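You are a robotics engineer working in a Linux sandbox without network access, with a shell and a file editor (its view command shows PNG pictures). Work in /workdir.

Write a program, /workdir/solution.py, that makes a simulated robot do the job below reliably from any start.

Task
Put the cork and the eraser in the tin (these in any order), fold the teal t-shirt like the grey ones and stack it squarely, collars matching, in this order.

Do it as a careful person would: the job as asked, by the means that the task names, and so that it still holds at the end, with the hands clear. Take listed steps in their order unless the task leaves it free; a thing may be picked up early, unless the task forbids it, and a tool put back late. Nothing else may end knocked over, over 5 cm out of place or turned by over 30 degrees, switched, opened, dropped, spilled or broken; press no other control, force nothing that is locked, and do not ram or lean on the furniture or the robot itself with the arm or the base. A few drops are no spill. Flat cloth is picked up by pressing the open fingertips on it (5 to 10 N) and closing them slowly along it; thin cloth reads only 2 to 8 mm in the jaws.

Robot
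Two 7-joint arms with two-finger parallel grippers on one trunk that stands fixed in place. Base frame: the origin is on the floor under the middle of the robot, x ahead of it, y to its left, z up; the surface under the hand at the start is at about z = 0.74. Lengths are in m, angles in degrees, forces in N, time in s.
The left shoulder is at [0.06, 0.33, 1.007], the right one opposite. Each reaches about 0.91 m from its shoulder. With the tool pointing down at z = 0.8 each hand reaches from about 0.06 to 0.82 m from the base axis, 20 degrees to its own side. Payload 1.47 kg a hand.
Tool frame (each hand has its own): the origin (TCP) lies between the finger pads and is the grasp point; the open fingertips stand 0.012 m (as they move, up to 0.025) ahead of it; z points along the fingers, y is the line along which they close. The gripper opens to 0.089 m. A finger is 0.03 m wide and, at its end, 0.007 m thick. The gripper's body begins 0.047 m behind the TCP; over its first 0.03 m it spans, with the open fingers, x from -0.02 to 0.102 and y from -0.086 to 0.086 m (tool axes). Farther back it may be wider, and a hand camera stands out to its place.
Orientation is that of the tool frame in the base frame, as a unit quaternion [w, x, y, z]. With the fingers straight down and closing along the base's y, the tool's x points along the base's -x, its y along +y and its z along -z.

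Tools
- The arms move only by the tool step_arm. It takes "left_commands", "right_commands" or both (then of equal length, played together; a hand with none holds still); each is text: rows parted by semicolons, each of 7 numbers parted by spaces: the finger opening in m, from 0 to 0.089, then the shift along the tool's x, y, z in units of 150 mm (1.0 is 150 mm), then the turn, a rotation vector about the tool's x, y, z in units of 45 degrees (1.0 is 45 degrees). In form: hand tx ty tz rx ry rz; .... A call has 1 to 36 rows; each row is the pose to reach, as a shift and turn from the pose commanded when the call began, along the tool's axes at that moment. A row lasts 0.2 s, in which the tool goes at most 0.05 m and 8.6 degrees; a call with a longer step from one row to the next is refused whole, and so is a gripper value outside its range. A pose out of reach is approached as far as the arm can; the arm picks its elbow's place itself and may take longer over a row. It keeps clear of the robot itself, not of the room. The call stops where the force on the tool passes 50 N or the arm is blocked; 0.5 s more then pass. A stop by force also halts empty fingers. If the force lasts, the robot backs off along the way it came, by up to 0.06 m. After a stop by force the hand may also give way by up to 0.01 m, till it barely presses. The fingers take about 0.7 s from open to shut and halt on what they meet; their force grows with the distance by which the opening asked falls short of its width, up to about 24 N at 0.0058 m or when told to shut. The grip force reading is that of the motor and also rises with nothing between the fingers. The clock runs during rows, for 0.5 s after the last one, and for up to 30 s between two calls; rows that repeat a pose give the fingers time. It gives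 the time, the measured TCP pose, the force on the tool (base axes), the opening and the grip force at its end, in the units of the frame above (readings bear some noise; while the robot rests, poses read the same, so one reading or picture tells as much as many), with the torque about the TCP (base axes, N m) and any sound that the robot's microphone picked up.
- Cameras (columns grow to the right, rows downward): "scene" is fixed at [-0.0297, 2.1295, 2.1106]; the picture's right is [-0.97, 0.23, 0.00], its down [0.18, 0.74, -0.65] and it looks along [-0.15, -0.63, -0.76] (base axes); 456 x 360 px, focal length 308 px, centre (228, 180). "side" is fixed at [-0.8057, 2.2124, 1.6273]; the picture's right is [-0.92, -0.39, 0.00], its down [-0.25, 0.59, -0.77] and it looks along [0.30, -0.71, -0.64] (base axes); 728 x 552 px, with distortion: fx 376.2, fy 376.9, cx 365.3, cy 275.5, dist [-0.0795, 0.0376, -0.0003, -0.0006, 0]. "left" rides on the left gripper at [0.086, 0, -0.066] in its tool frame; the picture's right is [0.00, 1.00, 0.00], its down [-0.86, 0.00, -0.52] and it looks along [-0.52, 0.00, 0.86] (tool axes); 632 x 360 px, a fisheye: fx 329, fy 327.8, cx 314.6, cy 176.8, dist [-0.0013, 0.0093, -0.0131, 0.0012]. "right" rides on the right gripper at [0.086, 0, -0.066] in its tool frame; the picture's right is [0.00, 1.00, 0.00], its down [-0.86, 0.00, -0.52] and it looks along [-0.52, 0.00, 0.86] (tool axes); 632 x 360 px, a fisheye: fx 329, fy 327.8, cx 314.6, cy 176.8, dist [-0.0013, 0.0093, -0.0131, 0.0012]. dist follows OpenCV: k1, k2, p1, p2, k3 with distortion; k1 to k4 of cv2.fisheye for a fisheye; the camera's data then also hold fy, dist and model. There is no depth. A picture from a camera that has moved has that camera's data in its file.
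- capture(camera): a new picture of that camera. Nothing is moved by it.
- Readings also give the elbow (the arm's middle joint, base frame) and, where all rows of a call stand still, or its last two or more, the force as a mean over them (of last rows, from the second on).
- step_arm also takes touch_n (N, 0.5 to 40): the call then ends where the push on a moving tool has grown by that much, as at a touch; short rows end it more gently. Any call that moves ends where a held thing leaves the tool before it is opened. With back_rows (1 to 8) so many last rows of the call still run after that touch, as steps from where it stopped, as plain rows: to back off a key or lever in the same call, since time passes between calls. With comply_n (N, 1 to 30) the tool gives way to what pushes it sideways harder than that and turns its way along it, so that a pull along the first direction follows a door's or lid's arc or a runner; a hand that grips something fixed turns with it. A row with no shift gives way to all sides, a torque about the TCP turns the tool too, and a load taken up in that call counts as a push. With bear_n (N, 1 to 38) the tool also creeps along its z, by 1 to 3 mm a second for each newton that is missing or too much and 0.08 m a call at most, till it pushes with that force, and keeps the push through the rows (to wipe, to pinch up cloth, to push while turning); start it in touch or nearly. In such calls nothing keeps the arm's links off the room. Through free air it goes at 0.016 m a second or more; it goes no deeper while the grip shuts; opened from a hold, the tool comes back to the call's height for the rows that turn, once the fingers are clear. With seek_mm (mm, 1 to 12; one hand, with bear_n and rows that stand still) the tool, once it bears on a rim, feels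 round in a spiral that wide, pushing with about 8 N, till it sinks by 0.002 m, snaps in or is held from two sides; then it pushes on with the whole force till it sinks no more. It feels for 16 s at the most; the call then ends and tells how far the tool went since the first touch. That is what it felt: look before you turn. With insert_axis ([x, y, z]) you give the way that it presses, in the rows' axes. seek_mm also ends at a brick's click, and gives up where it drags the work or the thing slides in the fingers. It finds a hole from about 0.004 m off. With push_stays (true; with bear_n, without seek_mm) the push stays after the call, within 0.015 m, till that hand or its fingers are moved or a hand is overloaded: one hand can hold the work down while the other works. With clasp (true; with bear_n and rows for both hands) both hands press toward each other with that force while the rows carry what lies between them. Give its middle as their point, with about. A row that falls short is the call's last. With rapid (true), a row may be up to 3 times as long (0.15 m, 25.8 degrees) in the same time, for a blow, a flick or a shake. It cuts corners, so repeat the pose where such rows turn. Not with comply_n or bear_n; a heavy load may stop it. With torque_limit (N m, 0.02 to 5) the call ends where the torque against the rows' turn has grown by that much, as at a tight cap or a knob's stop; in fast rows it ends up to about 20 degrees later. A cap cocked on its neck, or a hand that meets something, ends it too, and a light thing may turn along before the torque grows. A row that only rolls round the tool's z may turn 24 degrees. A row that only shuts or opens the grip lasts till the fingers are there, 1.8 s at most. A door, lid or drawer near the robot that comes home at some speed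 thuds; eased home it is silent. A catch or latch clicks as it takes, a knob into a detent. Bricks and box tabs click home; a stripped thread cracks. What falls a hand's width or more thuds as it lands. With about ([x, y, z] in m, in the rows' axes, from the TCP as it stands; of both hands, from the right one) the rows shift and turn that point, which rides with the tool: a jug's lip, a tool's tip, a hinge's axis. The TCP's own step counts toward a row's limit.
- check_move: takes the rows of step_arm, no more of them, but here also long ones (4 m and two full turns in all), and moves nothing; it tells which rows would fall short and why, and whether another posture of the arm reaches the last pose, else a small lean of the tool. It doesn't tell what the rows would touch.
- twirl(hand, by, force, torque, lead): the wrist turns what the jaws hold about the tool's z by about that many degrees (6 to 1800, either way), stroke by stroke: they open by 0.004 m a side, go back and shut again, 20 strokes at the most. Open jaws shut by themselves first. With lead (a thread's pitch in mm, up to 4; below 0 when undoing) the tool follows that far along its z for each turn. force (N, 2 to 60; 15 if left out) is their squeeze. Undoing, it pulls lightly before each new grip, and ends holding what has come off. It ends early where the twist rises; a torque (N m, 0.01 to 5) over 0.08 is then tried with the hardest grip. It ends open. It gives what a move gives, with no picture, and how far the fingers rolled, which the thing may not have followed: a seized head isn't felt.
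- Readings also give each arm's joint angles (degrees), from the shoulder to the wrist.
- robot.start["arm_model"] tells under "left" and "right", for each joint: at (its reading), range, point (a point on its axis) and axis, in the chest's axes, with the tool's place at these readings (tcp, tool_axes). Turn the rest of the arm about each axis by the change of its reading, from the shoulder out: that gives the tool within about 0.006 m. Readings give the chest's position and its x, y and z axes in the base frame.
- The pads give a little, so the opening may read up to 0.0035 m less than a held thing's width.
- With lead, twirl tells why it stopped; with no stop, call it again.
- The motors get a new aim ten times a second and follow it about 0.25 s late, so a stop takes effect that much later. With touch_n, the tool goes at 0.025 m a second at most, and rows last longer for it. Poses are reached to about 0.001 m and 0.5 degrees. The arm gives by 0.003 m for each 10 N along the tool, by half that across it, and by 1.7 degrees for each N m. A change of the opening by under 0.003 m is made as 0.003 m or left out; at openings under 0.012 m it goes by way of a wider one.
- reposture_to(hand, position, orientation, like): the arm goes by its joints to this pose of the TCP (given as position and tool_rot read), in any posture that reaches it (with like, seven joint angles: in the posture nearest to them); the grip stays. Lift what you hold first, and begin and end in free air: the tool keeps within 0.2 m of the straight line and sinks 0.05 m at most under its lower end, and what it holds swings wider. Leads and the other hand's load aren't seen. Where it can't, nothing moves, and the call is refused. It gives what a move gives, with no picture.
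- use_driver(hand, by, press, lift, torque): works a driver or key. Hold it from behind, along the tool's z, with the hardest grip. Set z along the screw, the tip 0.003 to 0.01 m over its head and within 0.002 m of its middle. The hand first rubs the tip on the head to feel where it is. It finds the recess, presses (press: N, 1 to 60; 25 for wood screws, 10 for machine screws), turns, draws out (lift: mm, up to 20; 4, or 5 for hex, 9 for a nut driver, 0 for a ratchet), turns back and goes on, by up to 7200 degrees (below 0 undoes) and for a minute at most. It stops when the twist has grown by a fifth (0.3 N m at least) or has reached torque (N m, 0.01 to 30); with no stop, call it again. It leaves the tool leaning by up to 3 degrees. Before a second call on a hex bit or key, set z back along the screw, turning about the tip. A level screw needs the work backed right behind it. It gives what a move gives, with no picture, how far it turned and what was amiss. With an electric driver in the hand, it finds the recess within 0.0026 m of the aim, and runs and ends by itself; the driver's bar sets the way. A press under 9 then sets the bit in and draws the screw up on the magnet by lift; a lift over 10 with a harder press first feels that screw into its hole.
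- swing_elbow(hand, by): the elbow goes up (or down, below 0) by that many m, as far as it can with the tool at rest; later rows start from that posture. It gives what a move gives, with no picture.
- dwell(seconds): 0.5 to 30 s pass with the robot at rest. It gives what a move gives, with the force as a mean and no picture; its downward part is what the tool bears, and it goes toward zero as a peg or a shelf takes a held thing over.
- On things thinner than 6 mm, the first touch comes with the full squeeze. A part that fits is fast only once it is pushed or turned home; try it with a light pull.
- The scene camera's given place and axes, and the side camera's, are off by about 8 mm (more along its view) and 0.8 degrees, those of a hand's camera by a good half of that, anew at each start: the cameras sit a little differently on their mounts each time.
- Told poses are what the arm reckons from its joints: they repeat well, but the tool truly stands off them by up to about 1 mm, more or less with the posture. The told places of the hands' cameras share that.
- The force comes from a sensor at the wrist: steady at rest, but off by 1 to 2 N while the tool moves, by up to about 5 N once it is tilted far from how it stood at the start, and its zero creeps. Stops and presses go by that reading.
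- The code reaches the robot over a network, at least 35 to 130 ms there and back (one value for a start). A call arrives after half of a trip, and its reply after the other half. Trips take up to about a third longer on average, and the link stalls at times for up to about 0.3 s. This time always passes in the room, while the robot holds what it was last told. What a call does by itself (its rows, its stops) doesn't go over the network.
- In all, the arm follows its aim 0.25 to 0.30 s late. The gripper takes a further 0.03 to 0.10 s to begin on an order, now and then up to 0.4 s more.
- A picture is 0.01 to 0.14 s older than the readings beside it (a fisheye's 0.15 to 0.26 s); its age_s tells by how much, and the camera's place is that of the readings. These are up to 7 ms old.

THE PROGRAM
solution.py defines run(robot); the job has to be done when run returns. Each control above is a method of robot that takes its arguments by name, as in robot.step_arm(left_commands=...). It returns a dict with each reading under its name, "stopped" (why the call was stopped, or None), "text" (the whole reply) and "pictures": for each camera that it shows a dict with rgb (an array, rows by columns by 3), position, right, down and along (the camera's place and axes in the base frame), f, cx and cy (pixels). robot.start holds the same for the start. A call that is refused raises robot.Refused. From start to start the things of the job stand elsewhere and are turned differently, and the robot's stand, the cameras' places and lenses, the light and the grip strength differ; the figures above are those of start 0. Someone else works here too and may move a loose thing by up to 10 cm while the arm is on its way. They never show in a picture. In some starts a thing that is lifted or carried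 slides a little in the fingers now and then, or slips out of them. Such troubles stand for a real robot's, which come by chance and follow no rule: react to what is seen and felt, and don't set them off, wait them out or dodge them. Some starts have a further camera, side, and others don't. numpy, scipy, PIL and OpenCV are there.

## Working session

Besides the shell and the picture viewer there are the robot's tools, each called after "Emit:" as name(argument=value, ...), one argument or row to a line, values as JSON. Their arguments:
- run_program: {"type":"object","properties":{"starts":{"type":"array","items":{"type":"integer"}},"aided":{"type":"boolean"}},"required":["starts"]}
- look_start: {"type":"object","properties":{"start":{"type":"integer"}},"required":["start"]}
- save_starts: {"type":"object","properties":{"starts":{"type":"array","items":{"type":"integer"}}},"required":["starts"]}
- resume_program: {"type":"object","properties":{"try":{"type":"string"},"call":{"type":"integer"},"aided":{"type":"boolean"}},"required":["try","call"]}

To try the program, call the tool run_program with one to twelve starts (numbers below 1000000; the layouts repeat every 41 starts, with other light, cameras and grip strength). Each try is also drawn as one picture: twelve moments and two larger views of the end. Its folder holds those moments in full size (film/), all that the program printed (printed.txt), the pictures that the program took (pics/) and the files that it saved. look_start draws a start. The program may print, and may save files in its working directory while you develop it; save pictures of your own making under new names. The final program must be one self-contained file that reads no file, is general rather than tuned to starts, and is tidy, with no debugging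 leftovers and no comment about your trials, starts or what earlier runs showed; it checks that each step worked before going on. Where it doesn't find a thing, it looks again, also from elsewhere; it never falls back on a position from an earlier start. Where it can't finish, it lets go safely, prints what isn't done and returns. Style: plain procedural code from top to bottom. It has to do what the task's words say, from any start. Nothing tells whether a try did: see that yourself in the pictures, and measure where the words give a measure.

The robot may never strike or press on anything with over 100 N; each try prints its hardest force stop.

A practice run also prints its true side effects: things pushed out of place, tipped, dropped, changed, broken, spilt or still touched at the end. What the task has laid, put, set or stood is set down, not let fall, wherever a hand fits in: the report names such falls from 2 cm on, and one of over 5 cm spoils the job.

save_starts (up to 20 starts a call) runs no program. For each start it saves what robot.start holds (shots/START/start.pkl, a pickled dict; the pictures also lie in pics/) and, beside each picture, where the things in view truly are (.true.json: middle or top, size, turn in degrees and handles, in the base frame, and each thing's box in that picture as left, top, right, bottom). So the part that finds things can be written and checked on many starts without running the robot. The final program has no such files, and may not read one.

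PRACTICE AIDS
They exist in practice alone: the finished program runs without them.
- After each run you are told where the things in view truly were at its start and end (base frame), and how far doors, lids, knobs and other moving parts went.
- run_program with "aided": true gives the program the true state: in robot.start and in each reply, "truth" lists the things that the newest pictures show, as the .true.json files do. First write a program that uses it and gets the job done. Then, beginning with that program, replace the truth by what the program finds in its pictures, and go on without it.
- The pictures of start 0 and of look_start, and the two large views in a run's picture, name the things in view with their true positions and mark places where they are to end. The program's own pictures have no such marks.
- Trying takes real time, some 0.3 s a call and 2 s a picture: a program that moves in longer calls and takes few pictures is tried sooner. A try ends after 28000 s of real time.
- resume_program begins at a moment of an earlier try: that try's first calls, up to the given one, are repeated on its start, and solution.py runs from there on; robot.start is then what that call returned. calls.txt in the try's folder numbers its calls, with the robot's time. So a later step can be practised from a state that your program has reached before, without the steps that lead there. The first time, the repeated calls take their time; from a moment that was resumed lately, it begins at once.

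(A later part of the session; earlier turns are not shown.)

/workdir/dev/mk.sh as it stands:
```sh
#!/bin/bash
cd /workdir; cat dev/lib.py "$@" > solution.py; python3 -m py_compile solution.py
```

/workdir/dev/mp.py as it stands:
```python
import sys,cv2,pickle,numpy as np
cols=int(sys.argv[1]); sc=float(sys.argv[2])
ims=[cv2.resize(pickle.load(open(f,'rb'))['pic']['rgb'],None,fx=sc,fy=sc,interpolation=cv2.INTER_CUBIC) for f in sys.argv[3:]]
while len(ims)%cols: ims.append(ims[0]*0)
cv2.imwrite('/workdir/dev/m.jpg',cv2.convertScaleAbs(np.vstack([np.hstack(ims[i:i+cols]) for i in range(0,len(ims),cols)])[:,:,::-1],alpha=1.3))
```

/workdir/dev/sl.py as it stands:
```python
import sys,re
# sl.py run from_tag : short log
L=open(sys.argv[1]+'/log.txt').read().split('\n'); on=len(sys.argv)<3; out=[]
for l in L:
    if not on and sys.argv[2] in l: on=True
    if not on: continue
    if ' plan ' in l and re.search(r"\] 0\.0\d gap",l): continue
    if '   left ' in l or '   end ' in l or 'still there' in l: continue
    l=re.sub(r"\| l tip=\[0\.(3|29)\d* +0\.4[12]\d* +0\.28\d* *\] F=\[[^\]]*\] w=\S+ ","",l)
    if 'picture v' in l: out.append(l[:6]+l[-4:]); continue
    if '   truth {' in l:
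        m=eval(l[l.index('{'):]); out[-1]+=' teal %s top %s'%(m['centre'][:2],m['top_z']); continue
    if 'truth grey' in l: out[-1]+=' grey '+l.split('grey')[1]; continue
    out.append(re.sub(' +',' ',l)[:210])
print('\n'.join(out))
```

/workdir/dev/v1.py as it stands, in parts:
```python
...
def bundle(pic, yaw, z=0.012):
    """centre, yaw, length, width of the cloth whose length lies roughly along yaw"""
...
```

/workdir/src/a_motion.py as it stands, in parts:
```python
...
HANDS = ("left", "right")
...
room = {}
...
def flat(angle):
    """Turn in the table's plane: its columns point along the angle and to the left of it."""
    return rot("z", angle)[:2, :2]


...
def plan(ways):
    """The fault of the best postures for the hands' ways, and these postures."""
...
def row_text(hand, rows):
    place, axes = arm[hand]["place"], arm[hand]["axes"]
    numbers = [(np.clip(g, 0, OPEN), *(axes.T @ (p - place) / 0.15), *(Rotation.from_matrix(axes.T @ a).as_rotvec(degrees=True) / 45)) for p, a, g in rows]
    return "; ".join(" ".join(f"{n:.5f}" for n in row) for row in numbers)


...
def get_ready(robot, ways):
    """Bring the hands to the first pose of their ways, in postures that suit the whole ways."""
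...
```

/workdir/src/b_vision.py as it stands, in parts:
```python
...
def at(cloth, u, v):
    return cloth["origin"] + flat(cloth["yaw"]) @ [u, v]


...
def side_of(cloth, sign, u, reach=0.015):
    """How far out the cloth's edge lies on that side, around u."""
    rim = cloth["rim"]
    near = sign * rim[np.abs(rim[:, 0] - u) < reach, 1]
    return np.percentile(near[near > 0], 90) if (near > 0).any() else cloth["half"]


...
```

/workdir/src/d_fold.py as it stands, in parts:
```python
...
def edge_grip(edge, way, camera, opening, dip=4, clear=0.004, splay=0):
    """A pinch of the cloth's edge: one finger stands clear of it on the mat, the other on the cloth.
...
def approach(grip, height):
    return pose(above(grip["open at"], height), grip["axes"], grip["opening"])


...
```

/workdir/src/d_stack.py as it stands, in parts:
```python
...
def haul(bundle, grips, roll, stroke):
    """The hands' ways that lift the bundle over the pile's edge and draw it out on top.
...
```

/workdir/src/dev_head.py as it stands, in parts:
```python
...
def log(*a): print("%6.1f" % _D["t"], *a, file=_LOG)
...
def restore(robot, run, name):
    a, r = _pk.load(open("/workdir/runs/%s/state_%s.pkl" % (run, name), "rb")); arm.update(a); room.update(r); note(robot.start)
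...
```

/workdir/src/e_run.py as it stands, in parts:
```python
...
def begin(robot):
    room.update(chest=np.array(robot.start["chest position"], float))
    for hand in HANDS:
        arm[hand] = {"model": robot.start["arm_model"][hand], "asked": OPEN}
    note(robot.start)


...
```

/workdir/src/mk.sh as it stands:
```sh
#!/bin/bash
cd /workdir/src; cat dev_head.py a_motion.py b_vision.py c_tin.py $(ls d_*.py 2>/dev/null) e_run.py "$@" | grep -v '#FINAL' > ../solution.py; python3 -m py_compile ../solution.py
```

Emit:
run_program(
  starts=[15,19,20,26],
  aided=true,
)

```text
start 15: the program ran to its end; ended at 331 s after 175 calls; force stops 0; side effects: none; picture: runs/041_start15/film.png
truly, at the start (base frame, m): cork middle [0.438, -0.161, 0.757], turned -109.0 degrees; tin top [0.797, -0.28, 0.744], turned -110.0 degrees; eraser middle [0.433, 0.346, 0.748], turned -50.0 degrees; teal t-shirt middle [0.521, 0.07, 0.742], its own corners (two of the hem, then the upper outer ends) [[0.29, -0.097, 0.742], [0.29, 0.236, 0.742], [0.636, 0.322, 0.743], [0.636, -0.182, 0.743]], the middle of its top edge [0.724, 0.07, 0.742], 100% lying open; folded grey t-shirt middle [0.533, -0.335, 0.771], turned -65.0 degrees; folded grey t-shirt middle [0.54, -0.329, 0.75], turned -67.0 degrees; palette middle [0.393, 0.433, 0.749], turned -90.0 degrees; thimble cup middle [0.32, 0.431, 0.753], turned -90.0 degrees; model cradle middle [0.486, 0.46, 0.747], turned -90.0 degrees; wooden painting handle middle [0.398, 0.503, 0.768], turned -90.0 degrees; coal store middle [0.582, 0.49, 0.774], turned -90.0 degrees; thimble cup middle [0.32, 0.493, 0.753], turned -90.0 degrees
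truly, at the end (base frame, m): cork middle [0.784, -0.315, 0.761], turned -130.0 degrees; tin top [0.797, -0.28, 0.744], turned -110.0 degrees; eraser middle [0.805, -0.251, 0.752], turned -83.0 degrees; teal t-shirt middle [0.525, -0.339, 0.793], its own corners (two of the hem, then the upper outer ends) [[0.595, -0.263, 0.792], [0.612, -0.328, 0.792], [0.535, -0.285, 0.8], [0.524, -0.281, 0.804]], the middle of its top edge [0.622, -0.297, 0.784], 28% lying open; thimble cup middle [0.32, 0.431, 0.753], turned -90.0 degrees; thimble cup middle [0.32, 0.493, 0.753], turned -90.0 degrees; wooden painting handle middle [0.398, 0.503, 0.768], turned -90.0 degrees; palette middle [0.393, 0.433, 0.749], turned -90.0 degrees; folded grey t-shirt middle [0.533, -0.335, 0.771], turned -65.0 degrees; folded grey t-shirt middle [0.54, -0.329, 0.75], turned -67.0 degrees; model cradle middle [0.486, 0.46, 0.747], turned -90.0 degrees; purple brush middle [0.374, 0.616, 0.756], turned 1.0 degrees; drip tray middle [0.315, 0.629, 0.746], turned -90.0 degrees; coal store middle [0.582, 0.49, 0.774], turned -90.0 degrees

start 19: the program ran to its end; ended at 283 s after 150 calls; force stops 0; side effects: none; picture: runs/041_start19/film.png
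truly, at the start (base frame, m): cork middle [0.479, -0.307, 0.757], turned -143.0 degrees; tin top [0.665, -0.447, 0.744], turned -74.0 degrees; eraser middle [0.447, 0.236, 0.748], turned -69.0 degrees; teal t-shirt middle [0.471, -0.03, 0.742], its own corners (two of the hem, then the upper outer ends) [[0.24, -0.196, 0.742], [0.239, 0.137, 0.742], [0.586, 0.223, 0.743], [0.586, -0.282, 0.743]], the middle of its top edge [0.674, -0.03, 0.742], 100% lying open; folded grey t-shirt middle [0.4, -0.467, 0.771], turned -82.0 degrees; folded grey t-shirt middle [0.412, -0.456, 0.75], turned -84.0 degrees; tin middle [0.665, -0.447, 0.75], turned -74.0 degrees; palette middle [0.343, 0.333, 0.749], turned -90.0 degrees; thimble cup middle [0.27, 0.331, 0.753], turned -90.0 degrees; model cradle middle [0.436, 0.36, 0.747], turned -90.0 degrees; wooden painting handle middle [0.348, 0.403, 0.768], turned -90.0 degrees
truly, at the end (base frame, m): cork middle [0.677, -0.476, 0.761], turned -160.0 degrees; tin top [0.666, -0.447, 0.744], turned -74.0 degrees; eraser middle [0.663, -0.417, 0.752], turned 172.0 degrees; teal t-shirt middle [0.39, -0.474, 0.793], its own corners (two of the hem, then the upper outer ends) [[0.482, -0.423, 0.791], [0.482, -0.503, 0.795], [0.411, -0.433, 0.802], [0.392, -0.419, 0.808]], the middle of its top edge [0.498, -0.459, 0.788], 30% lying open; wooden painting handle middle [0.348, 0.403, 0.768], turned -90.0 degrees; thimble cup middle [0.27, 0.393, 0.753], turned -90.0 degrees; purple brush middle [0.324, 0.516, 0.756], turned 1.0 degrees; thimble cup middle [0.27, 0.331, 0.753], turned -90.0 degrees; palette middle [0.343, 0.333, 0.749], turned -90.0 degrees; drip tray middle [0.265, 0.529, 0.746], turned -90.0 degrees; folded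 grey t-shirt middle [0.4, -0.467, 0.771], turned -82.0 degrees; model cradle middle [0.436, 0.36, 0.747], turned -90.0 degrees; folded grey t-shirt middle [0.412, -0.456, 0.75], turned -84.0 degrees; coal store middle [0.532, 0.39, 0.774], turned -90.0 degrees; red round brush middle [0.282, 0.722, 0.756], turned 1.0 degrees; red round brush middle [0.324, 0.722, 0.756], turned 1.0 degrees
Stopped, as the t-shirt does not lie squarely on the pile. Not done: stack it on the grey ones.

start 20: the program ran to its end; ended at 316 s after 165 calls; force stops 0; side effects: none; picture: runs/041_start20/film.png
truly, at the start (base frame, m): cork middle [0.42, -0.122, 0.757], turned -55.0 degrees; tin top [0.697, -0.286, 0.744], turned -91.0 degrees; eraser middle [0.256, 0.272, 0.748], turned -64.0 degrees; teal t-shirt middle [0.471, 0.07, 0.742], its own corners (two of the hem, then the upper outer ends) [[0.24, -0.097, 0.742], [0.24, 0.236, 0.742], [0.586, 0.322, 0.743], [0.586, -0.182, 0.743]], the middle of its top edge [0.674, 0.07, 0.742], 100% lying open; folded grey t-shirt middle [0.375, -0.337, 0.771], turned -78.0 degrees; folded grey t-shirt middle [0.385, -0.324, 0.75], turned -81.0 degrees; palette middle [0.343, 0.433, 0.749], turned -90.0 degrees; tin middle [0.697, -0.286, 0.75], turned -91.0 degrees; model cradle middle [0.436, 0.46, 0.747], turned -90.0 degrees; thimble cup middle [0.27, 0.431, 0.753], turned -90.0 degrees; coal store middle [0.532, 0.49, 0.774], turned -90.0 degrees; wooden painting handle middle [0.348, 0.503, 0.768], turned -90.0 degrees
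truly, at the end (base frame, m): cork middle [0.702, -0.316, 0.761], turned -82.0 degrees; tin top [0.698, -0.285, 0.744], turned -91.0 degrees; eraser middle [0.701, -0.247, 0.752], turned -173.0 degrees; teal t-shirt middle [0.365, -0.334, 0.793], its own corners (two of the hem, then the upper outer ends) [[0.461, -0.284, 0.792], [0.467, -0.355, 0.79], [0.393, -0.281, 0.803], [0.365, -0.257, 0.804]], the middle of its top edge [0.469, -0.304, 0.792], 29% lying open; folded grey t-shirt middle [0.375, -0.337, 0.771], turned -78.0 degrees; folded grey t-shirt middle [0.385, -0.324, 0.75], turned -81.0 degrees; thimble cup middle [0.27, 0.431, 0.753], turned -90.0 degrees; wooden painting handle middle [0.348, 0.503, 0.768], turned -90.0 degrees; palette middle [0.343, 0.433, 0.749], turned -90.0 degrees; thimble cup middle [0.27, 0.493, 0.753], turned -90.0 degrees; model cradle middle [0.436, 0.46, 0.747], turned -90.0 degrees; purple brush middle [0.324, 0.616, 0.756], turned 1.0 degrees; coal store middle [0.532, 0.49, 0.774], turned -90.0 degrees; drip tray middle [0.265, 0.629, 0.746], turned -90.0 degrees; tin middle [0.698, -0.285, 0.75], turned -91.0 degrees

start 26: the program ran to its end; ended at 285 s after 154 calls; force stops 0; side effects: none; picture: runs/041_start26/film.png
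truly, at the start (base frame, m): cork middle [0.447, -0.167, 0.757], turned -66.0 degrees; tin top [0.679, -0.35, 0.744], turned -60.0 degrees; eraser middle [0.379, 0.31, 0.748], turned 3.0 degrees; teal t-shirt middle [0.471, 0.07, 0.742], its own corners (two of the hem, then the upper outer ends) [[0.24, -0.096, 0.742], [0.239, 0.237, 0.742], [0.586, 0.323, 0.743], [0.586, -0.182, 0.743]], the middle of its top edge [0.674, 0.07, 0.742], 100% lying open; tin middle [0.679, -0.35, 0.75], turned -60.0 degrees; folded grey t-shirt middle [0.344, -0.376, 0.771], turned -90.0 degrees; folded grey t-shirt middle [0.354, -0.373, 0.75], turned -93.0 degrees; palette middle [0.343, 0.433, 0.749], turned -90.0 degrees; model cradle middle [0.436, 0.46, 0.747], turned -90.0 degrees; thimble cup middle [0.27, 0.431, 0.753], turned -90.0 degrees; coal store middle [0.532, 0.49, 0.774], turned -90.0 degrees; wooden painting handle middle [0.348, 0.503, 0.768], turned -90.0 degrees
truly, at the end (base frame, m): cork middle [0.7, -0.374, 0.761], turned -92.0 degrees; tin top [0.679, -0.35, 0.744], turned -60.0 degrees; eraser middle [0.663, -0.316, 0.752], turned 1.0 degrees; teal t-shirt middle [0.336, -0.374, 0.793], its own corners (two of the hem, then the upper outer ends) [[0.432, -0.339, 0.792], [0.423, -0.404, 0.788], [0.365, -0.342, 0.799], [0.351, -0.328, 0.804]], the middle of its top edge [0.444, -0.362, 0.787], 29% lying open; folded grey t-shirt middle [0.344, -0.376, 0.771], turned -90.0 degrees; folded grey t-shirt middle [0.354, -0.373, 0.75], turned -93.0 degrees; thimble cup middle [0.27, 0.431, 0.753], turned -90.0 degrees; wooden painting handle middle [0.348, 0.503, 0.768], turned -90.0 degrees; palette middle [0.343, 0.433, 0.749], turned -90.0 degrees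; thimble cup middle [0.27, 0.493, 0.753], turned -90.0 degrees; model cradle middle [0.436, 0.46, 0.747], turned -90.0 degrees; purple brush middle [0.324, 0.616, 0.756], turned 1.0 degrees; coal store middle [0.532, 0.49, 0.774], turned -90.0 degrees; drip tray middle [0.265, 0.629, 0.746], turned -90.0 degrees; tin middle [0.679, -0.35, 0.75], turned -60.0 degrees
```

```bash
cd /workdir; for s in 15 19 20 26; do echo "=== $s"; python3 dev/sl.py runs/041_start$s "checkpoint strip" | grep -v "^ *[0-9.]* *v[0-9]*$" | cut -c1-190; grep '!!' runs/041_start$s/log.txt; done; python3 dev/mp.py 4 0.75 $(for s in 15 19 20 26; do ls runs/041_start$s/v*.pkl | tail -2; done)
```

```text
=== 15
 173.6 == checkpoint strip
 182.4 pressed | r tip=[0.3959 0.0664 0.0051] F=[-0.5 -0.9 3.7] w=0.0806
 183.5 slid | r tip=[0.3847 0.0662 0.005 ] F=[ 1.7 -0.3 3.4] w=0.0806
 191.6 v21 teal [0.508, 0.066] top 0.772
 191.6 cloth [0.2762 0.065 ] yaw 0.7 len 0.4437 half 0.0933
 200.0 v22 teal [0.508, 0.066] top 0.772 grey  [0.533, -0.335, 0.771] -65.0
 204.4 pressed | l tip=[0.6999 0.1381 0.0041] F=[-1.3 -0.2 6.3] w=0.0400 | r tip=[0.7007 0.0048 0.0038] F=[-0.3 -1.1 5.8] w=0.0407
 207.1 pinched | l tip=[0.6815 0.1376 0.0047] F=[ 0.9 -0.7 5.7] w=0.0022 | r tip=[0.6827 0.0055 0.0045] F=[1.3 0.1 5.4] w=0.0058
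 210.7 tugged | l tip=[0.7359 0.1398 0.009 ] F=[-0.4 -0.8 0.3] w=0.0022 | r tip=[0.7378 0.003 0.0082] F=[-0.4 0.3 2.5] w=0.0029
 217.7 over | l tip=[0.3513 0.1352 0.0265] F=[-0.3 -1.2 0.7] w=0.0022 | r tip=[ 0.3532 -0.0005 0.0237] F=[-0.1 0.2 1. ] w=0.0029
 217.7 v23 teal [0.431, 0.062] top 0.79 grey  [0.533, -0.335, 0.771] -65.0
 232.1 v24 teal [0.431, 0.062] top 0.775
 232.1 cloth [0.5324 0.0664] yaw 180.4 len 0.2256 half 0.0922
 232.1 == checkpoint bundle
 234.6 v25 teal [0.431, 0.062] top 0.775 grey  [0.533, -0.335, 0.771] -65.0
 236.2 v26 teal [0.431, 0.062] top 0.775 grey  [0.533, -0.335, 0.771] -65.0
 236.2 pile {'middle': array([ 0.533 , -0.3352]), 'yaw': 26.396363633462386, 'height': 0.03001933459165585, 'size': array([0.2204, 0.1802]), 'score': 0.7762112837839562}
 250.0 pressed | r tip=[0.4195 0.0664 0.0131] F=[-0.5 -0.7 3.2] w=0.0799
 259.4 slid | r tip=[ 0.4542 -0.0037 0.0116] F=[-0.9 0.1 3.9] w=0.0799
 264.9 v27 teal [0.454, -0.001] top 0.772 grey  [0.533, -0.335, 0.771] -65.0
 264.9 cloth [ 0.3595 -0.0421] yaw 21.4 len 0.2226 half 0.0918
 277.3 pressed | r tip=[ 0.4636 -0.0017 0.0119] F=[ 0.1 -0.6 3.7] w=0.0806
 279.0 slid | r tip=[ 0.4544 -0.0035 0.0122] F=[-0.5 -0.2 3.6] w=0.0806
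 286.6 v28 teal [0.448, -0.001] top 0.773 grey  [0.533, -0.335, 0.771] -65.0
 286.6 cloth [ 0.3467 -0.0167] yaw 6.5 len 0.2218 half 0.0917
 286.6 == checkpoint staged
 286.6 haul [0.0, 0.1, 0.2, 0.3, 0.4]
 291.9 v29 teal [0.448, -0.001] top 0.773 grey  [0.533, -0.335, 0.771] -65.0
 298.4 pressed | l tip=[ 0.389 -0.082 0.0084] F=[-1.8 -0.2 5. ] w=0.0544 | r tip=[ 0.5249 -0.0652 0.0065] F=[-1.2 -1. 6.3] w=0.0544
 301.6 pinched | l tip=[ 0.3867 -0.0559 0.0099] F=[ 0.1 -1.6 6.3] w=0.0086 | r tip=[ 0.5223 -0.0382 0.0085] F=[ 0. -1.8 5.6] w=0.0086
 308.1 hauled 25 | l tip=[ 0.4816 -0.4048 0.0632] F=[ 1.1 -1.6 2.4] w=0.0079 | r tip=[ 0.6107 -0.3495 0.0626] F=[-1.6 -2. 1. ] w=0.0079
 308.1 v30 teal [0.521, -0.33] top 0.836 grey  [0.533, -0.335, 0.771] -65.0
 312.7 stroked | l tip=[ 0.4661 -0.4032 0.1297] F=[-0.4 -2.3 2.3] w=0.0299 | r tip=[ 0.6186 -0.3495 0.1327] F=[ 0.4 -1.5 0.7] w=0.0299
 312.7 v31 teal [0.525, -0.339] top 0.817 grey  [0.533, -0.335, 0.771] -65.0
 315.2 == checkpoint drawn
 322.5 v32 teal [0.525, -0.339] top 0.817 grey  [0.533, -0.335, 0.771] -65.0
 322.5 stacked [ 0.4316 -0.3858] yaw 25.9 len 0.2244 half 0.0956
 322.5 OFF [-0.0011 -0.001 ] -0.4495794914475475
 324.3 v33 teal [0.525, -0.339] top 0.817 grey  [0.533, -0.335, 0.771] -65.0

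=== 19
 172.6 == checkpoint strip
 180.3 v21 teal [0.467, -0.036] top 0.772
 185.2 pressed | l tip=[0.6643 0.0332 0.0039] F=[-1.2 0.8 6.2] w=0.0403 | r tip=[ 0.6618 -0.0994 0.0036] F=[-0.9 -0.5 6. ] w=0.0407
 187.9 pinched | l tip=[0.645 0.0327 0.0048] F=[ 1.3 -0.2 5.5] w=0.0019 | r tip=[ 0.6441 -0.0992 0.0047] F=[1.6 0.5 5.5] w=0.0059
 190.1 tugged | l tip=[0.7001 0.0361 0.0081] F=[-0.9 -0.8 -0.5] w=0.0019 | r tip=[ 0.6984 -0.1009 0.009 ] F=[-0.5 1. 0.2] w=0.0030
 197.4 over | l tip=[0.3097 0.0358 0.025 ] F=[-0.3 -0.6 0.1] w=0.0019 | r tip=[ 0.3142 -0.1038 0.0268] F=[0.2 0.3 0.2] w=0.0030
 197.4 v22 teal [0.392, -0.036] top 0.786 grey  [0.4, -0.467, 0.771] -82.0
 211.5 v23 teal [0.392, -0.035] top 0.776
 211.5 cloth [ 0.4928 -0.036 ] yaw 180.1 len 0.2210 half 0.0969
 211.5 == checkpoint bundle
 213.7 v24 teal [0.392, -0.035] top 0.776 grey  [0.4, -0.467, 0.771] -82.0
 215.2 v25 teal [0.392, -0.035] top 0.776 grey  [0.4, -0.467, 0.771] -82.0
 215.2 pile {'middle': array([ 0.4006, -0.4678]), 'yaw': 9.386177327896178, 'height': 0.03267961723660155, 'size': array([0.2184, 0.1787]), 'score': 0.7749571157674926}
 225.7 pressed | r tip=[ 0.3834 -0.036 0.012 ] F=[-0.3 -0.1 3.4] w=0.0807
 234.3 slid | r tip=[ 0.4232 -0.1279 0.0108] F=[0.3 0.8 4.6] w=0.0807
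 242.3 v26 teal [0.414, -0.126] top 0.774 grey  [0.4, -0.467, 0.771] -82.0
 242.3 cloth [ 0.3236 -0.0895] yaw -22.6 len 0.2186 half 0.0964
 242.3 == checkpoint staged
 242.3 haul [14.22, 10.01, 3.73, 0.3, 0.4]
 248.3 v27 teal [0.414, -0.126] top 0.774 grey  [0.4, -0.467, 0.771] -82.0
 253.9 pressed | l tip=[ 0.3275 -0.1731 0.008 ] F=[-1.8 1. 5.2] w=0.0544 | r tip=[ 0.4513 -0.2211 0.0067] F=[-3.8 -1. 9.6] w=0.0544
 256.6 pinched | l tip=[ 0.3387 -0.1499 0.0105] F=[ 0.4 -1.8 6.4] w=0.0089 | r tip=[ 0.4625 -0.1962 0.0083] F=[-1.1 -0.8 5.2] w=0.0104
 263.5 hauled 27 | l tip=[ 0.3343 -0.523 0.0738] F=[1.2 0.8 0.3] w=0.0078 | r tip=[ 0.4704 -0.509 0.0624] F=[-3.3 -0.2 2.4] w=0.0092
 263.5 v28 teal [0.389, -0.464] top 0.836 grey  [0.4, -0.467, 0.771] -82.0
 268.1 stroked | l tip=[ 0.3156 -0.5031 0.134 ] F=[-1.4 0.1 0.5] w=0.0296 | r tip=[ 0.477 -0.5107 0.135 ] F=[-0.5 -0.1 1.2] w=0.0303
 268.1 v29 teal [0.39, -0.474] top 0.817 grey  [0.4, -0.467, 0.771] -82.0
 270.7 == checkpoint drawn
 278.4 v30 teal [0.39, -0.474] top 0.817 grey  [0.4, -0.467, 0.771] -82.0
 278.4 stacked [ 0.2896 -0.4981] yaw 13.9 len 0.2261 half 0.1026
 278.4 OFF [-0.0018 -0.0029] 4.534056893124152

=== 20
 175.2 == checkpoint strip
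 184.9 v21 teal [0.466, 0.069] top 0.772
 189.6 pressed | l tip=[0.655 0.1425 0.0039] F=[-0.4 0.9 6.2] w=0.0404 | r tip=[0.6622 0.0088 0.0039] F=[-0.6 -1.7 6. ] w=0.0400
 192.2 pinched | l tip=[0.6361 0.141 0.0052] F=[ 1.2 -0.2 5.1] w=0.0044 | r tip=[0.644 0.0096 0.0049] F=[ 1.6 -0.2 5.6] w=0.0029
 194.4 tugged | l tip=[0.6917 0.1445 0.0094] F=[-0.1 -0.5 1.6] w=0.0044 | r tip=[0.6986 0.008 0.0094] F=[-0.2 0.3 1.5] w=0.0029
 202.3 over | l tip=[0.3143 0.137 0.0251] F=[ 0.8 -0.3 1.2] w=0.0040 | r tip=[0.3148 0.0004 0.0255] F=[ 0.3 -0.1 0.9] w=0.0016
 202.3 v22 teal [0.392, 0.069] top 0.781 grey  [0.375, -0.337, 0.771] -78.0
 216.3 v23 teal [0.392, 0.067] top 0.777
 216.3 cloth [0.4921 0.0729] yaw 181.1 len 0.2237 half 0.0934
 216.3 == checkpoint bundle
 218.6 v24 teal [0.392, 0.067] top 0.777 grey  [0.375, -0.337, 0.771] -78.0
 220.0 v25 teal [0.392, 0.067] top 0.777 grey  [0.375, -0.337, 0.771] -78.0
 220.0 pile {'middle': array([ 0.3762, -0.3366]), 'yaw': 13.208559755129443, 'height': 0.03037185749450563, 'size': array([0.2194, 0.1798]), 'score': 0.7035227797928412}
 230.5 pressed | r tip=[0.3811 0.0712 0.0137] F=[-0.4 -0.4 4.1] w=0.0800
 239.8 slid | r tip=[0.3749 0.0043 0.0128] F=[1. 0.3 4.3] w=0.0800
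 247.6 v26 teal [0.361, 0.022] top 0.778 grey  [0.375, -0.337, 0.771] -78.0
 247.6 cloth [0.2767 0.0758] yaw -34.8 len 0.2211 half 0.0929
 258.9 pressed | r tip=[0.3677 0.013 0.0134] F=[-0.8 -0.6 3. ] w=0.0800
 260.5 slid | r tip=[0.3753 0.0034 0.0123] F=[0.2 0.6 3.5] w=0.0800
 269.0 v27 teal [0.362, 0.011] top 0.776 grey  [0.375, -0.337, 0.771] -78.0
 269.0 cloth [0.2674 0.0415] yaw -19.4 len 0.2201 half 0.0923
 269.0 == checkpoint staged
 269.0 haul [0.0, 0.1, 0.2, 0.3, 0.4]
 276.1 v28 teal [0.362, 0.011] top 0.776 grey  [0.375, -0.337, 0.771] -78.0
 282.7 pressed | l tip=[ 0.2789 -0.0325 0.0078] F=[-1.3 0.4 6. ] w=0.0540 | r tip=[ 0.4045 -0.0804 0.0065] F=[-1.4 -0.9 6.5] w=0.0540
 285.3 pinched | l tip=[ 0.2885 -0.0091 0.0097] F=[-0.1 -1.9 6. ] w=0.0096 | r tip=[ 0.4138 -0.056 0.0089] F=[-1.5 -1.5 6.8] w=0.0096
 292.2 hauled 26 | l tip=[ 0.3097 -0.3888 0.0654] F=[3. 0.4 0.6] w=0.0085 | r tip=[ 0.4481 -0.3698 0.0618] F=[-2.5 -0.8 1.5] w=0.0088
 292.2 v29 teal [0.364, -0.326] top 0.832 grey  [0.375, -0.337, 0.771] -78.0
 296.8 stroked | l tip=[ 0.2944 -0.3844 0.1302] F=[ 0.2 -0.1 0. ] w=0.0304 | r tip=[ 0.4556 -0.3718 0.1327] F=[-0.1 -0.8 0.7] w=0.0296
 296.8 v30 teal [0.365, -0.334] top 0.818 grey  [0.375, -0.337, 0.771] -78.0
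 299.6 == checkpoint drawn
 306.6 v31 teal [0.365, -0.334] top 0.818 grey  [0.375, -0.337, 0.771] -78.0
 306.6 stacked [ 0.268 -0.357] yaw 13.1 len 0.2241 half 0.1013
 306.6 OFF [0.0021 0.0048] -0.08545353899053154
 309.7 v32 teal [0.365, -0.334] top 0.818 grey  [0.375, -0.337, 0.771] -78.0

=== 26
 169.2 == checkpoint strip
 177.9 v21 teal [0.468, 0.068] top 0.776
 182.2 pressed | l tip=[0.658 0.1408 0.0043] F=[-0.7 0.5 6.3] w=0.0409 | r tip=[0.662 0.0072 0.0033] F=[-1.3 -0.9 6.3] w=0.0403
 184.8 pinched | l tip=[0.6397 0.1391 0.0051] F=[ 0.7 -0.4 6.4] w=0.0064 | r tip=[0.6432 0.0076 0.0046] F=[1. 0.7 5.6] w=0.0061
 187.6 tugged | l tip=[0.694 0.1435 0.0092] F=[-0.4 -1.2 0.5] w=0.0055 | r tip=[0.6989 0.0058 0.0074] F=[-0.4 0.5 0.5] w=0.0029
 194.6 over | l tip=[0.3129 0.1357 0.027 ] F=[-0.6 -1. 1.4] w=0.0052 | r tip=[ 0.3147 -0.0001 0.0266] F=[0.3 0.3 0.5] w=0.0029
 194.6 v22 teal [0.387, 0.063] top 0.781 grey  [0.344, -0.376, 0.771] -90.0
 208.5 v23 teal [0.387, 0.062] top 0.78
 208.5 cloth [0.4888 0.0663] yaw 180.0 len 0.2159 half 0.0924
 208.5 == checkpoint bundle
 210.3 v24 teal [0.387, 0.062] top 0.78 grey  [0.344, -0.376, 0.771] -90.0
 211.8 v25 teal [0.387, 0.062] top 0.78 grey  [0.344, -0.376, 0.771] -90.0
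 211.8 pile {'middle': array([ 0.3442, -0.3767]), 'yaw': 1.1695044949099724, 'height': 0.030021040961787905, 'size': array([0.2205, 0.1806]), 'score': 0.7205694519497866}
 222.2 pressed | r tip=[0.3816 0.0662 0.0121] F=[-0.3 -0.5 3.4] w=0.0803
 230.7 slid | r tip=[ 0.4151 -0.0438 0.0105] F=[0.4 0.8 4.7] w=0.0809
 238.2 v26 teal [0.411, -0.037] top 0.78 grey  [0.344, -0.376, 0.771] -90.0
 238.2 cloth [0.3212 0.0117] yaw -30.7 len 0.2216 half 0.0930
 238.2 == checkpoint staged
 238.2 haul [0.36, 0.21, 0.28, 0.34, 0.44]
 238.2 plan ['left', 'right'] 0.11 gap 0.031 wall 0.064 faults 0.00 0.00
 244.9 v27 teal [0.411, -0.037] top 0.78 grey  [0.344, -0.376, 0.771] -90.0
 251.2 pressed | l tip=[ 0.3146 -0.0687 0.0085] F=[-1.8 0.6 5.2] w=0.0548 | r tip=[ 0.4339 -0.1341 0.0067] F=[-1.8 -0.4 6.2] w=0.0548
 253.8 pinched | l tip=[ 0.3283 -0.0471 0.0103] F=[ 0.1 -2.4 5.6] w=0.0087 | r tip=[ 0.4476 -0.1111 0.0083] F=[-1.3 -1.6 6.4] w=0.0096
 261.3 !! left hand out of reach, approached as far as the arm can: row 23 (row 23: the arm would meet the robot's body; short by 0.012 m and 0.0 degrees)
 261.3 play ended: short 0.0359 
 261.3 hauled 26 | l tip=[ 0.2675 -0.3987 0.0961] F=[ 2.5 -1.2 0. ] w=0.0075 | r tip=[ 0.4081 -0.4108 0.0885] F=[-2.8 0.8 -0.5] w=0.0084
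 261.3 v28 teal [0.336, -0.361] top 0.859 grey  [0.344, -0.376, 0.771] -90.0
 266.0 stroked | l tip=[ 0.2539 -0.4107 0.1301] F=[-0.2 -0.7 0.5] w=0.0296 | r tip=[ 0.4149 -0.4265 0.1329] F=[ 0.4 0.1 -0.4] w=0.0296
 266.0 v29 teal [0.336, -0.374] top 0.815 grey  [0.344, -0.376, 0.771] -90.0
 266.9 !! left hand out of reach, approached as far as the arm can: row 1 (row 1: the arm would meet the other arm; short by 0.036 m and 0.0 degrees)
 266.9 play ended: short 0.3083 
 266.9 == checkpoint drawn
 274.7 v30 teal [0.336, -0.374] top 0.815 grey  [0.344, -0.376, 0.771] -90.0
 274.7 stacked [ 0.2333 -0.3801] yaw 2.5 len 0.2229 half 0.0961
 274.7 OFF [0.0005 0.0015] 1.324614976566723
 277.8 v31 teal [0.336, -0.374] top 0.815 grey  [0.344, -0.376, 0.771] -90.0

 261.3 !! left hand out of reach, approached as far as the arm can: row 23 (row 23: the arm would meet the robot's body; short by 0.012 m and 0.0 degrees)
 266.9 !! left hand out of reach, approached as far as the arm can: row 1 (row 1: the arm would meet the other arm; short by 0.036 m and 0.0 degrees)
```

View /workdir/dev/m.jpg

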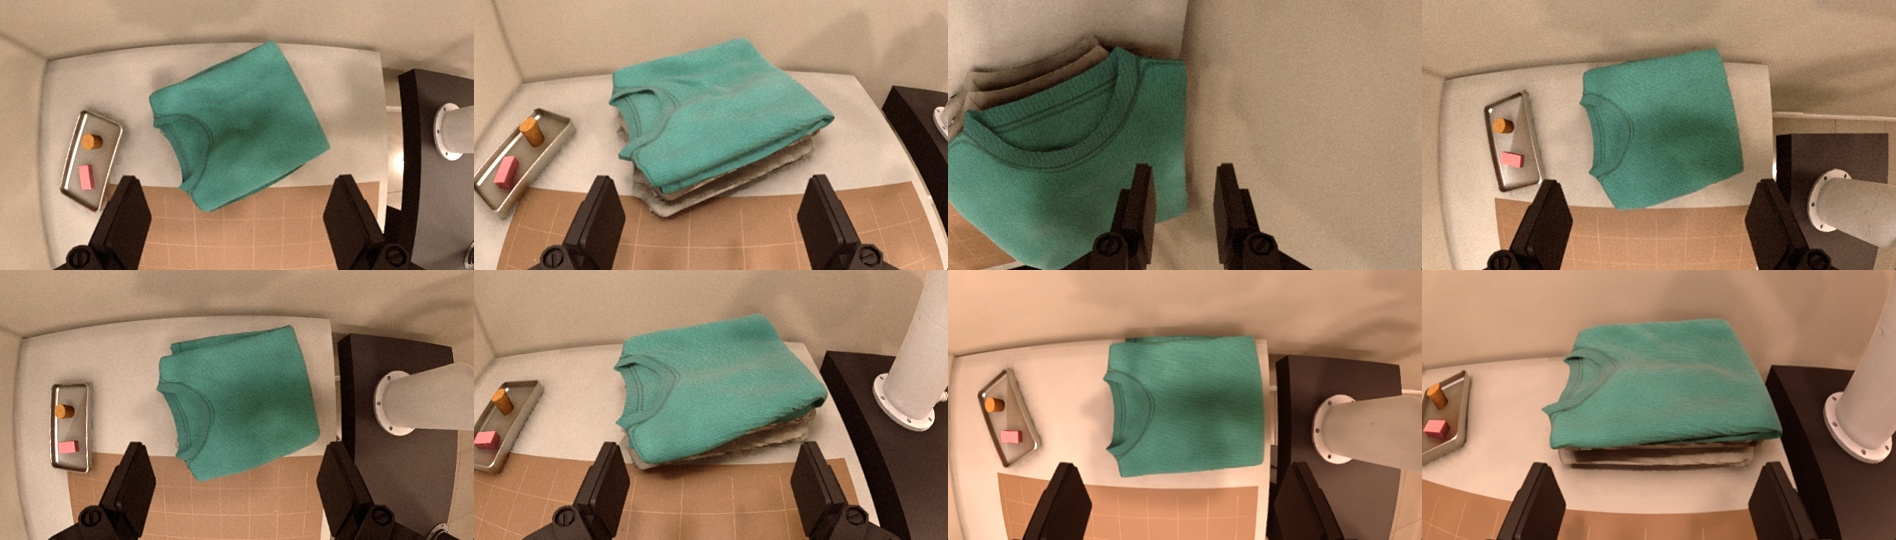

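```bash
cd /workdir; python3 dev/sl.py runs/041_start19 "checkpoint tin" | grep "teal\|cloth" | cut -c1-120 | head -30; ls runs/041_start19 runs/041_start19/film; python3 dev/mp.py 2 1.5 runs/041_start19/v23.pkl runs/041_start19/v26.pkl runs/041_start19/v28.pkl runs/041_start19/v30.pkl
```

```text
  79.0 v13 teal [0.471, -0.03] top 0.747
 79.0 cloth [ 0.2384 -0.0305] yaw 0.0 len 0.4478 half 0.1657
  85.8 v14 teal [0.471, -0.03] top 0.747
 111.8 v15 teal [0.468, -0.06] top 0.76
 113.2 v16 teal [0.468, -0.06] top 0.76
 113.2 cloth [ 0.2364 -0.0659] yaw -0.4 len 0.4453 half 0.1278
 118.2 v17 teal [0.468, -0.06] top 0.76 grey  [0.4, -0.467, 0.771] -82.0
 140.2 v18 teal [0.469, -0.059] top 0.762
 140.2 cloth [ 0.2372 -0.0686] yaw 0.1 len 0.4456 half 0.1290
 147.9 v19 teal [0.469, -0.059] top 0.762 grey  [0.4, -0.467, 0.771] -82.0
 172.6 v20 teal [0.467, -0.036] top 0.772
 172.6 cloth [ 0.2349 -0.0342] yaw 0.6 len 0.4465 half 0.0912
 180.3 v21 teal [0.467, -0.036] top 0.772
 197.4 v22 teal [0.392, -0.036] top 0.786 grey  [0.4, -0.467, 0.771] -82.0
 211.5 v23 teal [0.392, -0.035] top 0.776
 211.5 cloth [ 0.4928 -0.036 ] yaw 180.1 len 0.2210 half 0.0969
 213.7 v24 teal [0.392, -0.035] top 0.776 grey  [0.4, -0.467, 0.771] -82.0
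 215.2 v25 teal [0.392, -0.035] top 0.776 grey  [0.4, -0.467, 0.771] -82.0
 242.3 v26 teal [0.414, -0.126] top 0.774 grey  [0.4, -0.467, 0.771] -82.0
 242.3 cloth [ 0.3236 -0.0895] yaw -22.6 len 0.2186 half 0.0964
 248.3 v27 teal [0.414, -0.126] top 0.774 grey  [0.4, -0.467, 0.771] -82.0
 263.5 v28 teal [0.389, -0.464] top 0.836 grey  [0.4, -0.467, 0.771] -82.0
 268.1 v29 teal [0.39, -0.474] top 0.817 grey  [0.4, -0.467, 0.771] -82.0
 278.4 v30 teal [0.39, -0.474] top 0.817 grey  [0.4, -0.467, 0.771] -82.0
runs/041_start19:
calls.txt
film
film.png
log.txt
pics
printed.txt
solution.py
state_bundle.pkl
state_drawn.pkl
state_staged.pkl
state_strip.pkl
state_survey.pkl
state_tin.pkl
v01.pkl
v02.pkl
v03.pkl
v04.pkl
v05.pkl
v06.pkl
v07.pkl
v08.pkl
v09.pkl
v10.pkl
v11.pkl
v12.pkl
v13.pkl
v14.pkl
v15.pkl
v16.pkl
v17.pkl
v18.pkl
v19.pkl
v20.pkl
v21.pkl
v22.pkl
v23.pkl
v24.pkl
v25.pkl
v26.pkl
v27.pkl
v28.pkl
v29.pkl
v30.pkl

runs/041_start19/film:
00_0s.png
01_17s.png
02_35s.png
03_57s.png
04_75s.png
05_99s.png
06_118s.png
07_140s.png
08_171s.png
09_212s.png
10_251s.png
11_283s.png
```

View /workdir/dev/m.jpg

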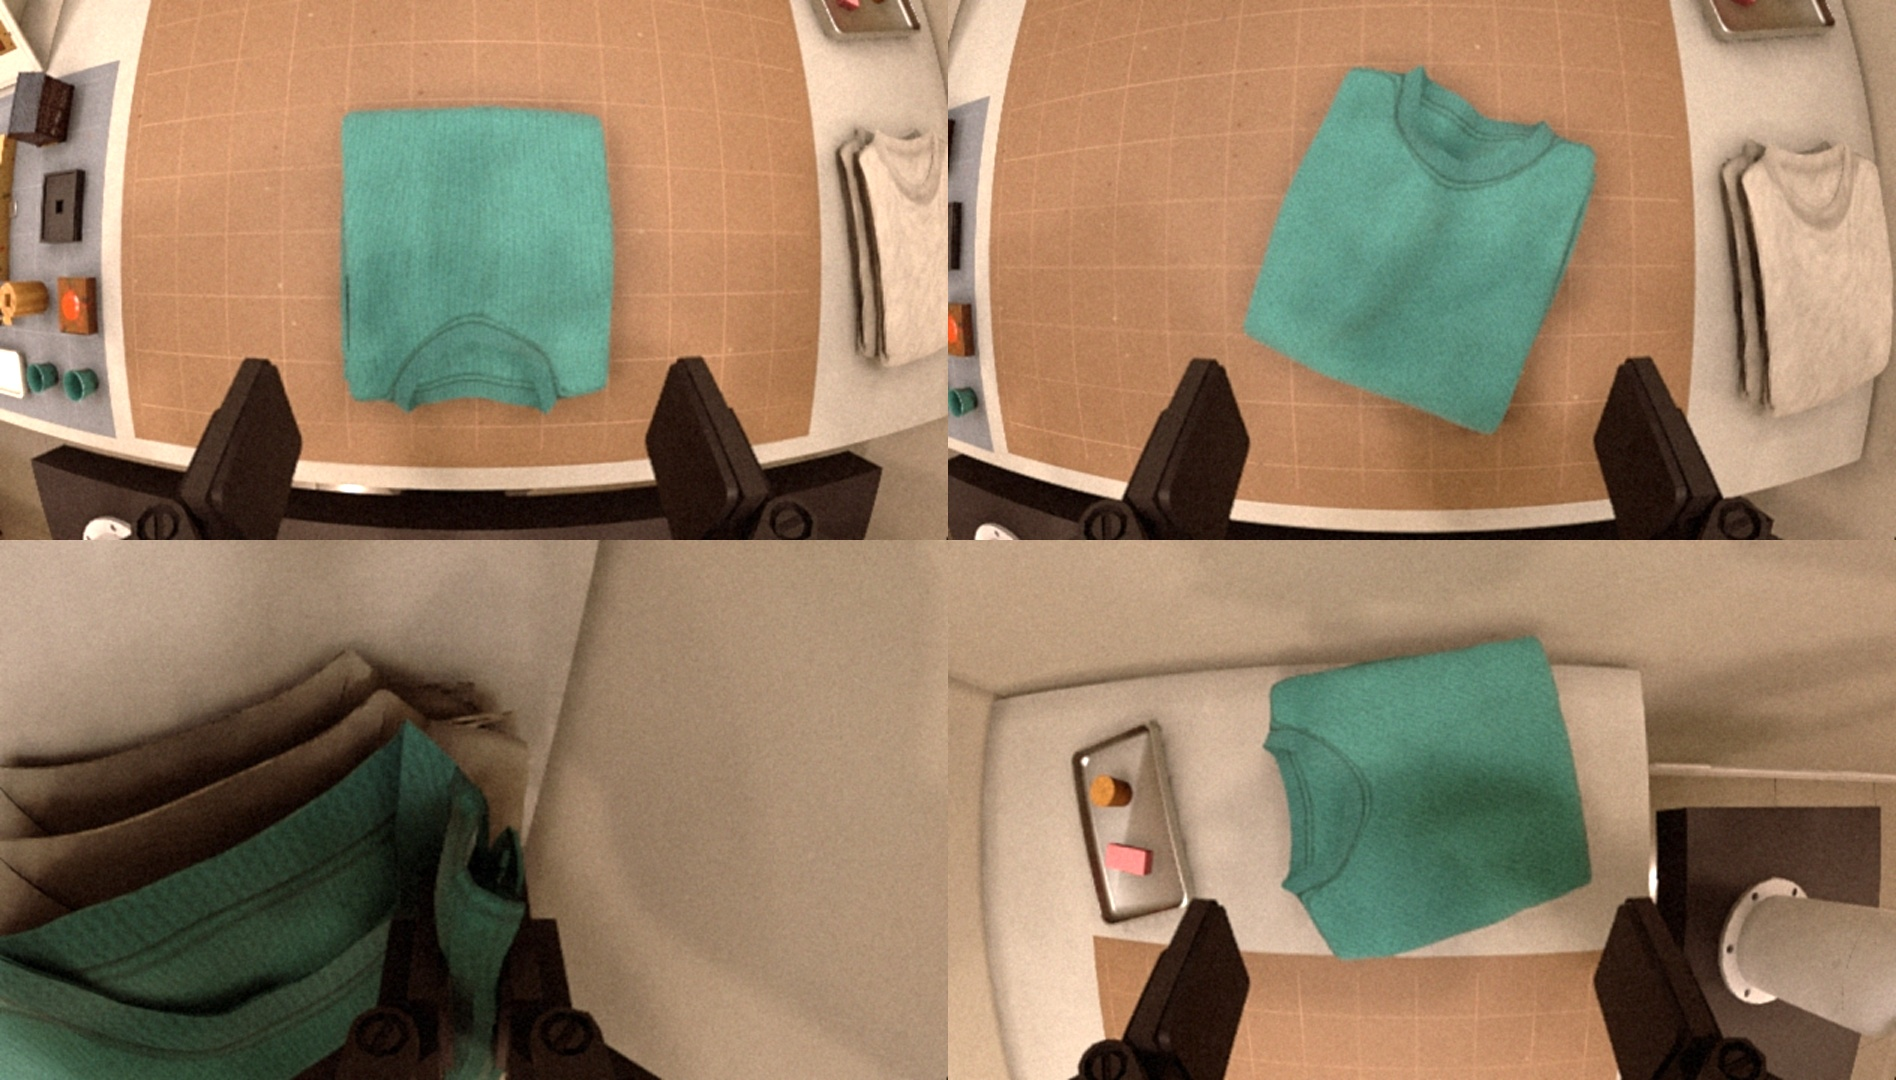

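```bash
cd /workdir; cat dev/load.py; cat dev/t_g2.py | head -60; grep -n "" runs/041_start26/calls.txt | sed -n '136,152p' | cut -c1-160; grep -il check_move runs/*/solution.py | head
```

```text
import pickle,sys,os
os.chdir('/workdir/dev')
exec(''.join(open('/workdir/src/'+f).read() for f in ['dev_head.py','a_motion.py','b_vision.py','c_tin.py']+sorted(x for x in os.listdir('/workdir/src') if x.startswith('d_'))+['e_run.py']))
def V(run,n):
    d=pickle.load(open('/workdir/runs/%s/v%02d.pkl'%(run,n),'rb')); return mounted(developed(d['pic']),d['fix'])
exec(open('/workdir/dev/t_g.py').read().split("if __name__=='__main__':\n    for s in range(41)")[0])
S=[4,11,13,14,15,18,19,20,23,24,26,31,35,39]
ST={}
for s in S:
    c,p,y=load(s); ST[s]=(p,y,{h:dict(arm[h]) for h in HANDS},dict(room))
def ev(q):
    out=[]
    for s in S:
        p,y,a,r=ST[s]; arm.update(a); room.update(r); out.append(min(plan(build(p,y,q))[0],9))
    return np.array(out)
if __name__=='__main__':
    print(S); base=dict(D); base.update(eval(sys.argv[1]) if len(sys.argv)>1 else {})
    e=ev(base); print('base',np.round(e,1),'%.2f'%e.sum())
    for k,d in dict(rg=8,lg=7,lr=6,ls=8,ly=10,rr=10,rs=8,ry=10,off=10,dirf=10,dist=0.03,ur=0.01).items():
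        for sg in (-1,1):
            q=dict(base); q[k]+=sg*d; e=ev(q); print(k,q[k],np.round(e,1),'%.2f'%e.sum())
136:136 249.4 s step_arm
137:137 251.2 s step_arm
138:138 253.8 s step_arm
139:139 254.8 s step_arm
140:140 261.3 s step_arm
141:141 261.4 s capture
142:142 262.8 s step_arm
143:143 264.4 s step_arm
144:144 266.0 s step_arm
145:145 266.1 s capture
146:146 266.9 s step_arm
147:147 270.3 s reposture_to
148:148 273.3 s reposture_to
149:149 274.7 s step_arm
150:150 274.8 s capture
151:151 277.8 s reposture_to
152:152 277.9 s capture
```

View /workdir/runs/041_start26/film.png

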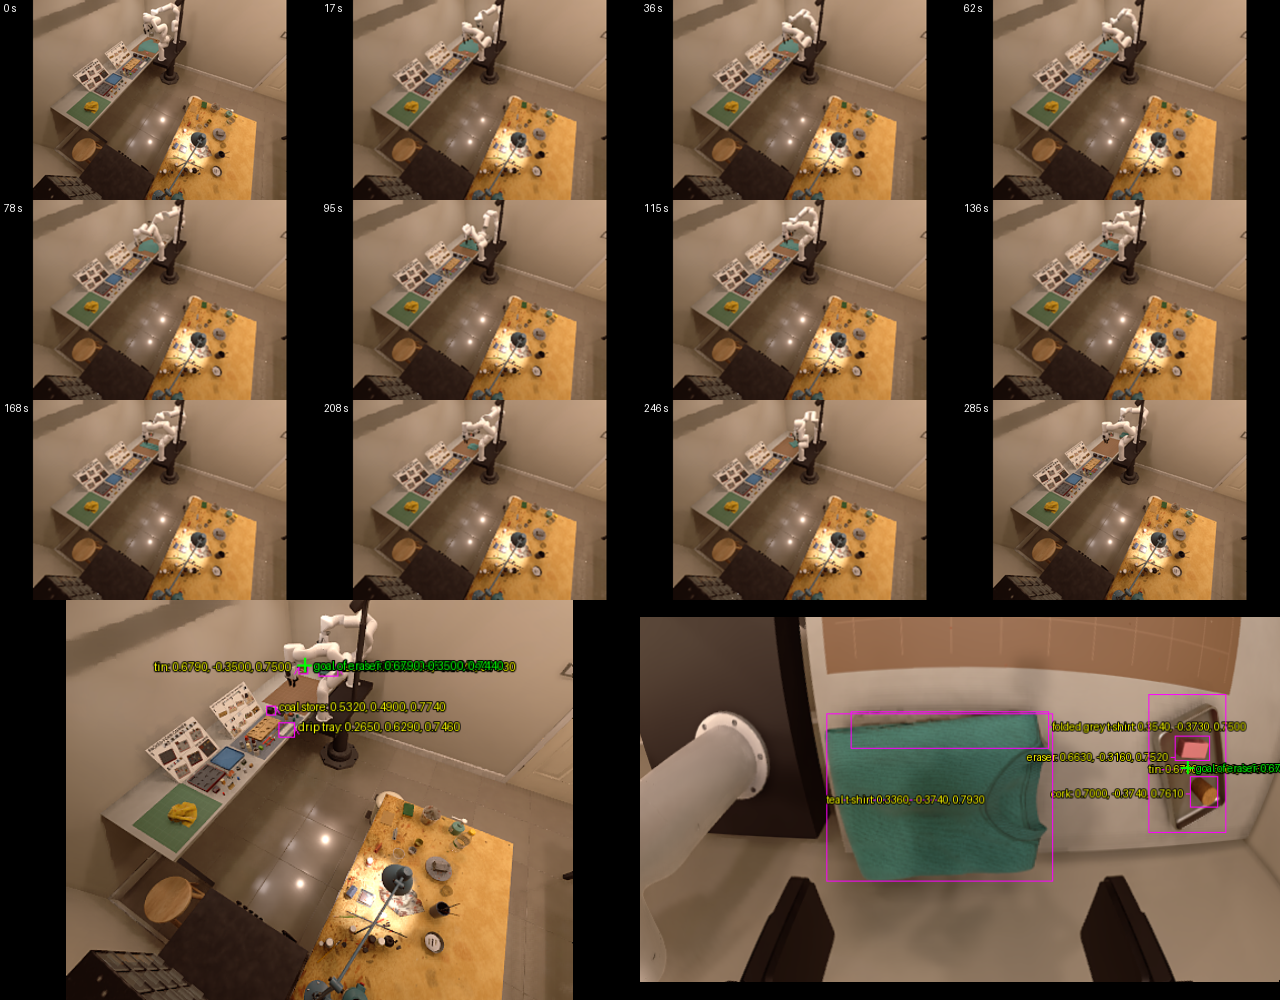

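```bash
cd /workdir/src; cat x7.py; cat xr.py; grep -n "238\.[0-9] s" ../runs/041_start26/calls.txt; cat > x8.py <<'E'
def run(robot):
    begin(robot); restore(robot, "041_start26", "staged"); bundle = room["bundle"]
    along, left = flat(bundle["yaw"]).T
    for sl, sr in ((17, 10), (12, 14), (8, 18), (22, 10)):
        spots = {"left": (0.032, -along, sl), "right": (bundle["length"] - 0.048, along, sr)}
        grips = {hand: edge_grip(at(bundle, u, -side_of(bundle, -1, u)), left, camera, 0.054, 8, 0.005, splay) for hand, (u, camera, splay) in spots.items()}
        first = True
        for roll, stroke in ((49, 0.02), (44, 0.02), (38, 0.02), (54, 0.008)):
            ways = haul(bundle, grips, roll, stroke)
            whole = {hand: [approach(grips[hand], 0.1), approach(grips[hand], 0), *ways[hand]] for hand in HANDS}
            f = plan(whole)[0]; why = room["why"]
            if first: get_ready(robot, whole); first = False
            r = robot.check_move(**{h + "_commands": row_text(h, whole[h][1:]) for h in HANDS})
            log(sl, sr, roll, "%.2f" % f, why, list(r.keys()) if sl == 17 and roll == 49 else "", r["text"][:500].replace("\n", " / "))
E
./mk.sh x8.py
```

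```text
def run(robot):
    restore(robot, RUN, "staged")
    draw_on(robot, room["bundle"]); on_pile(robot)
    look(robot, room["pile"]["middle"], -270, 0.22, 45)
    let_go(robot)
RUN="037_start11"
129:129 238.2 s step_arm
130:130 238.3 s capture
```

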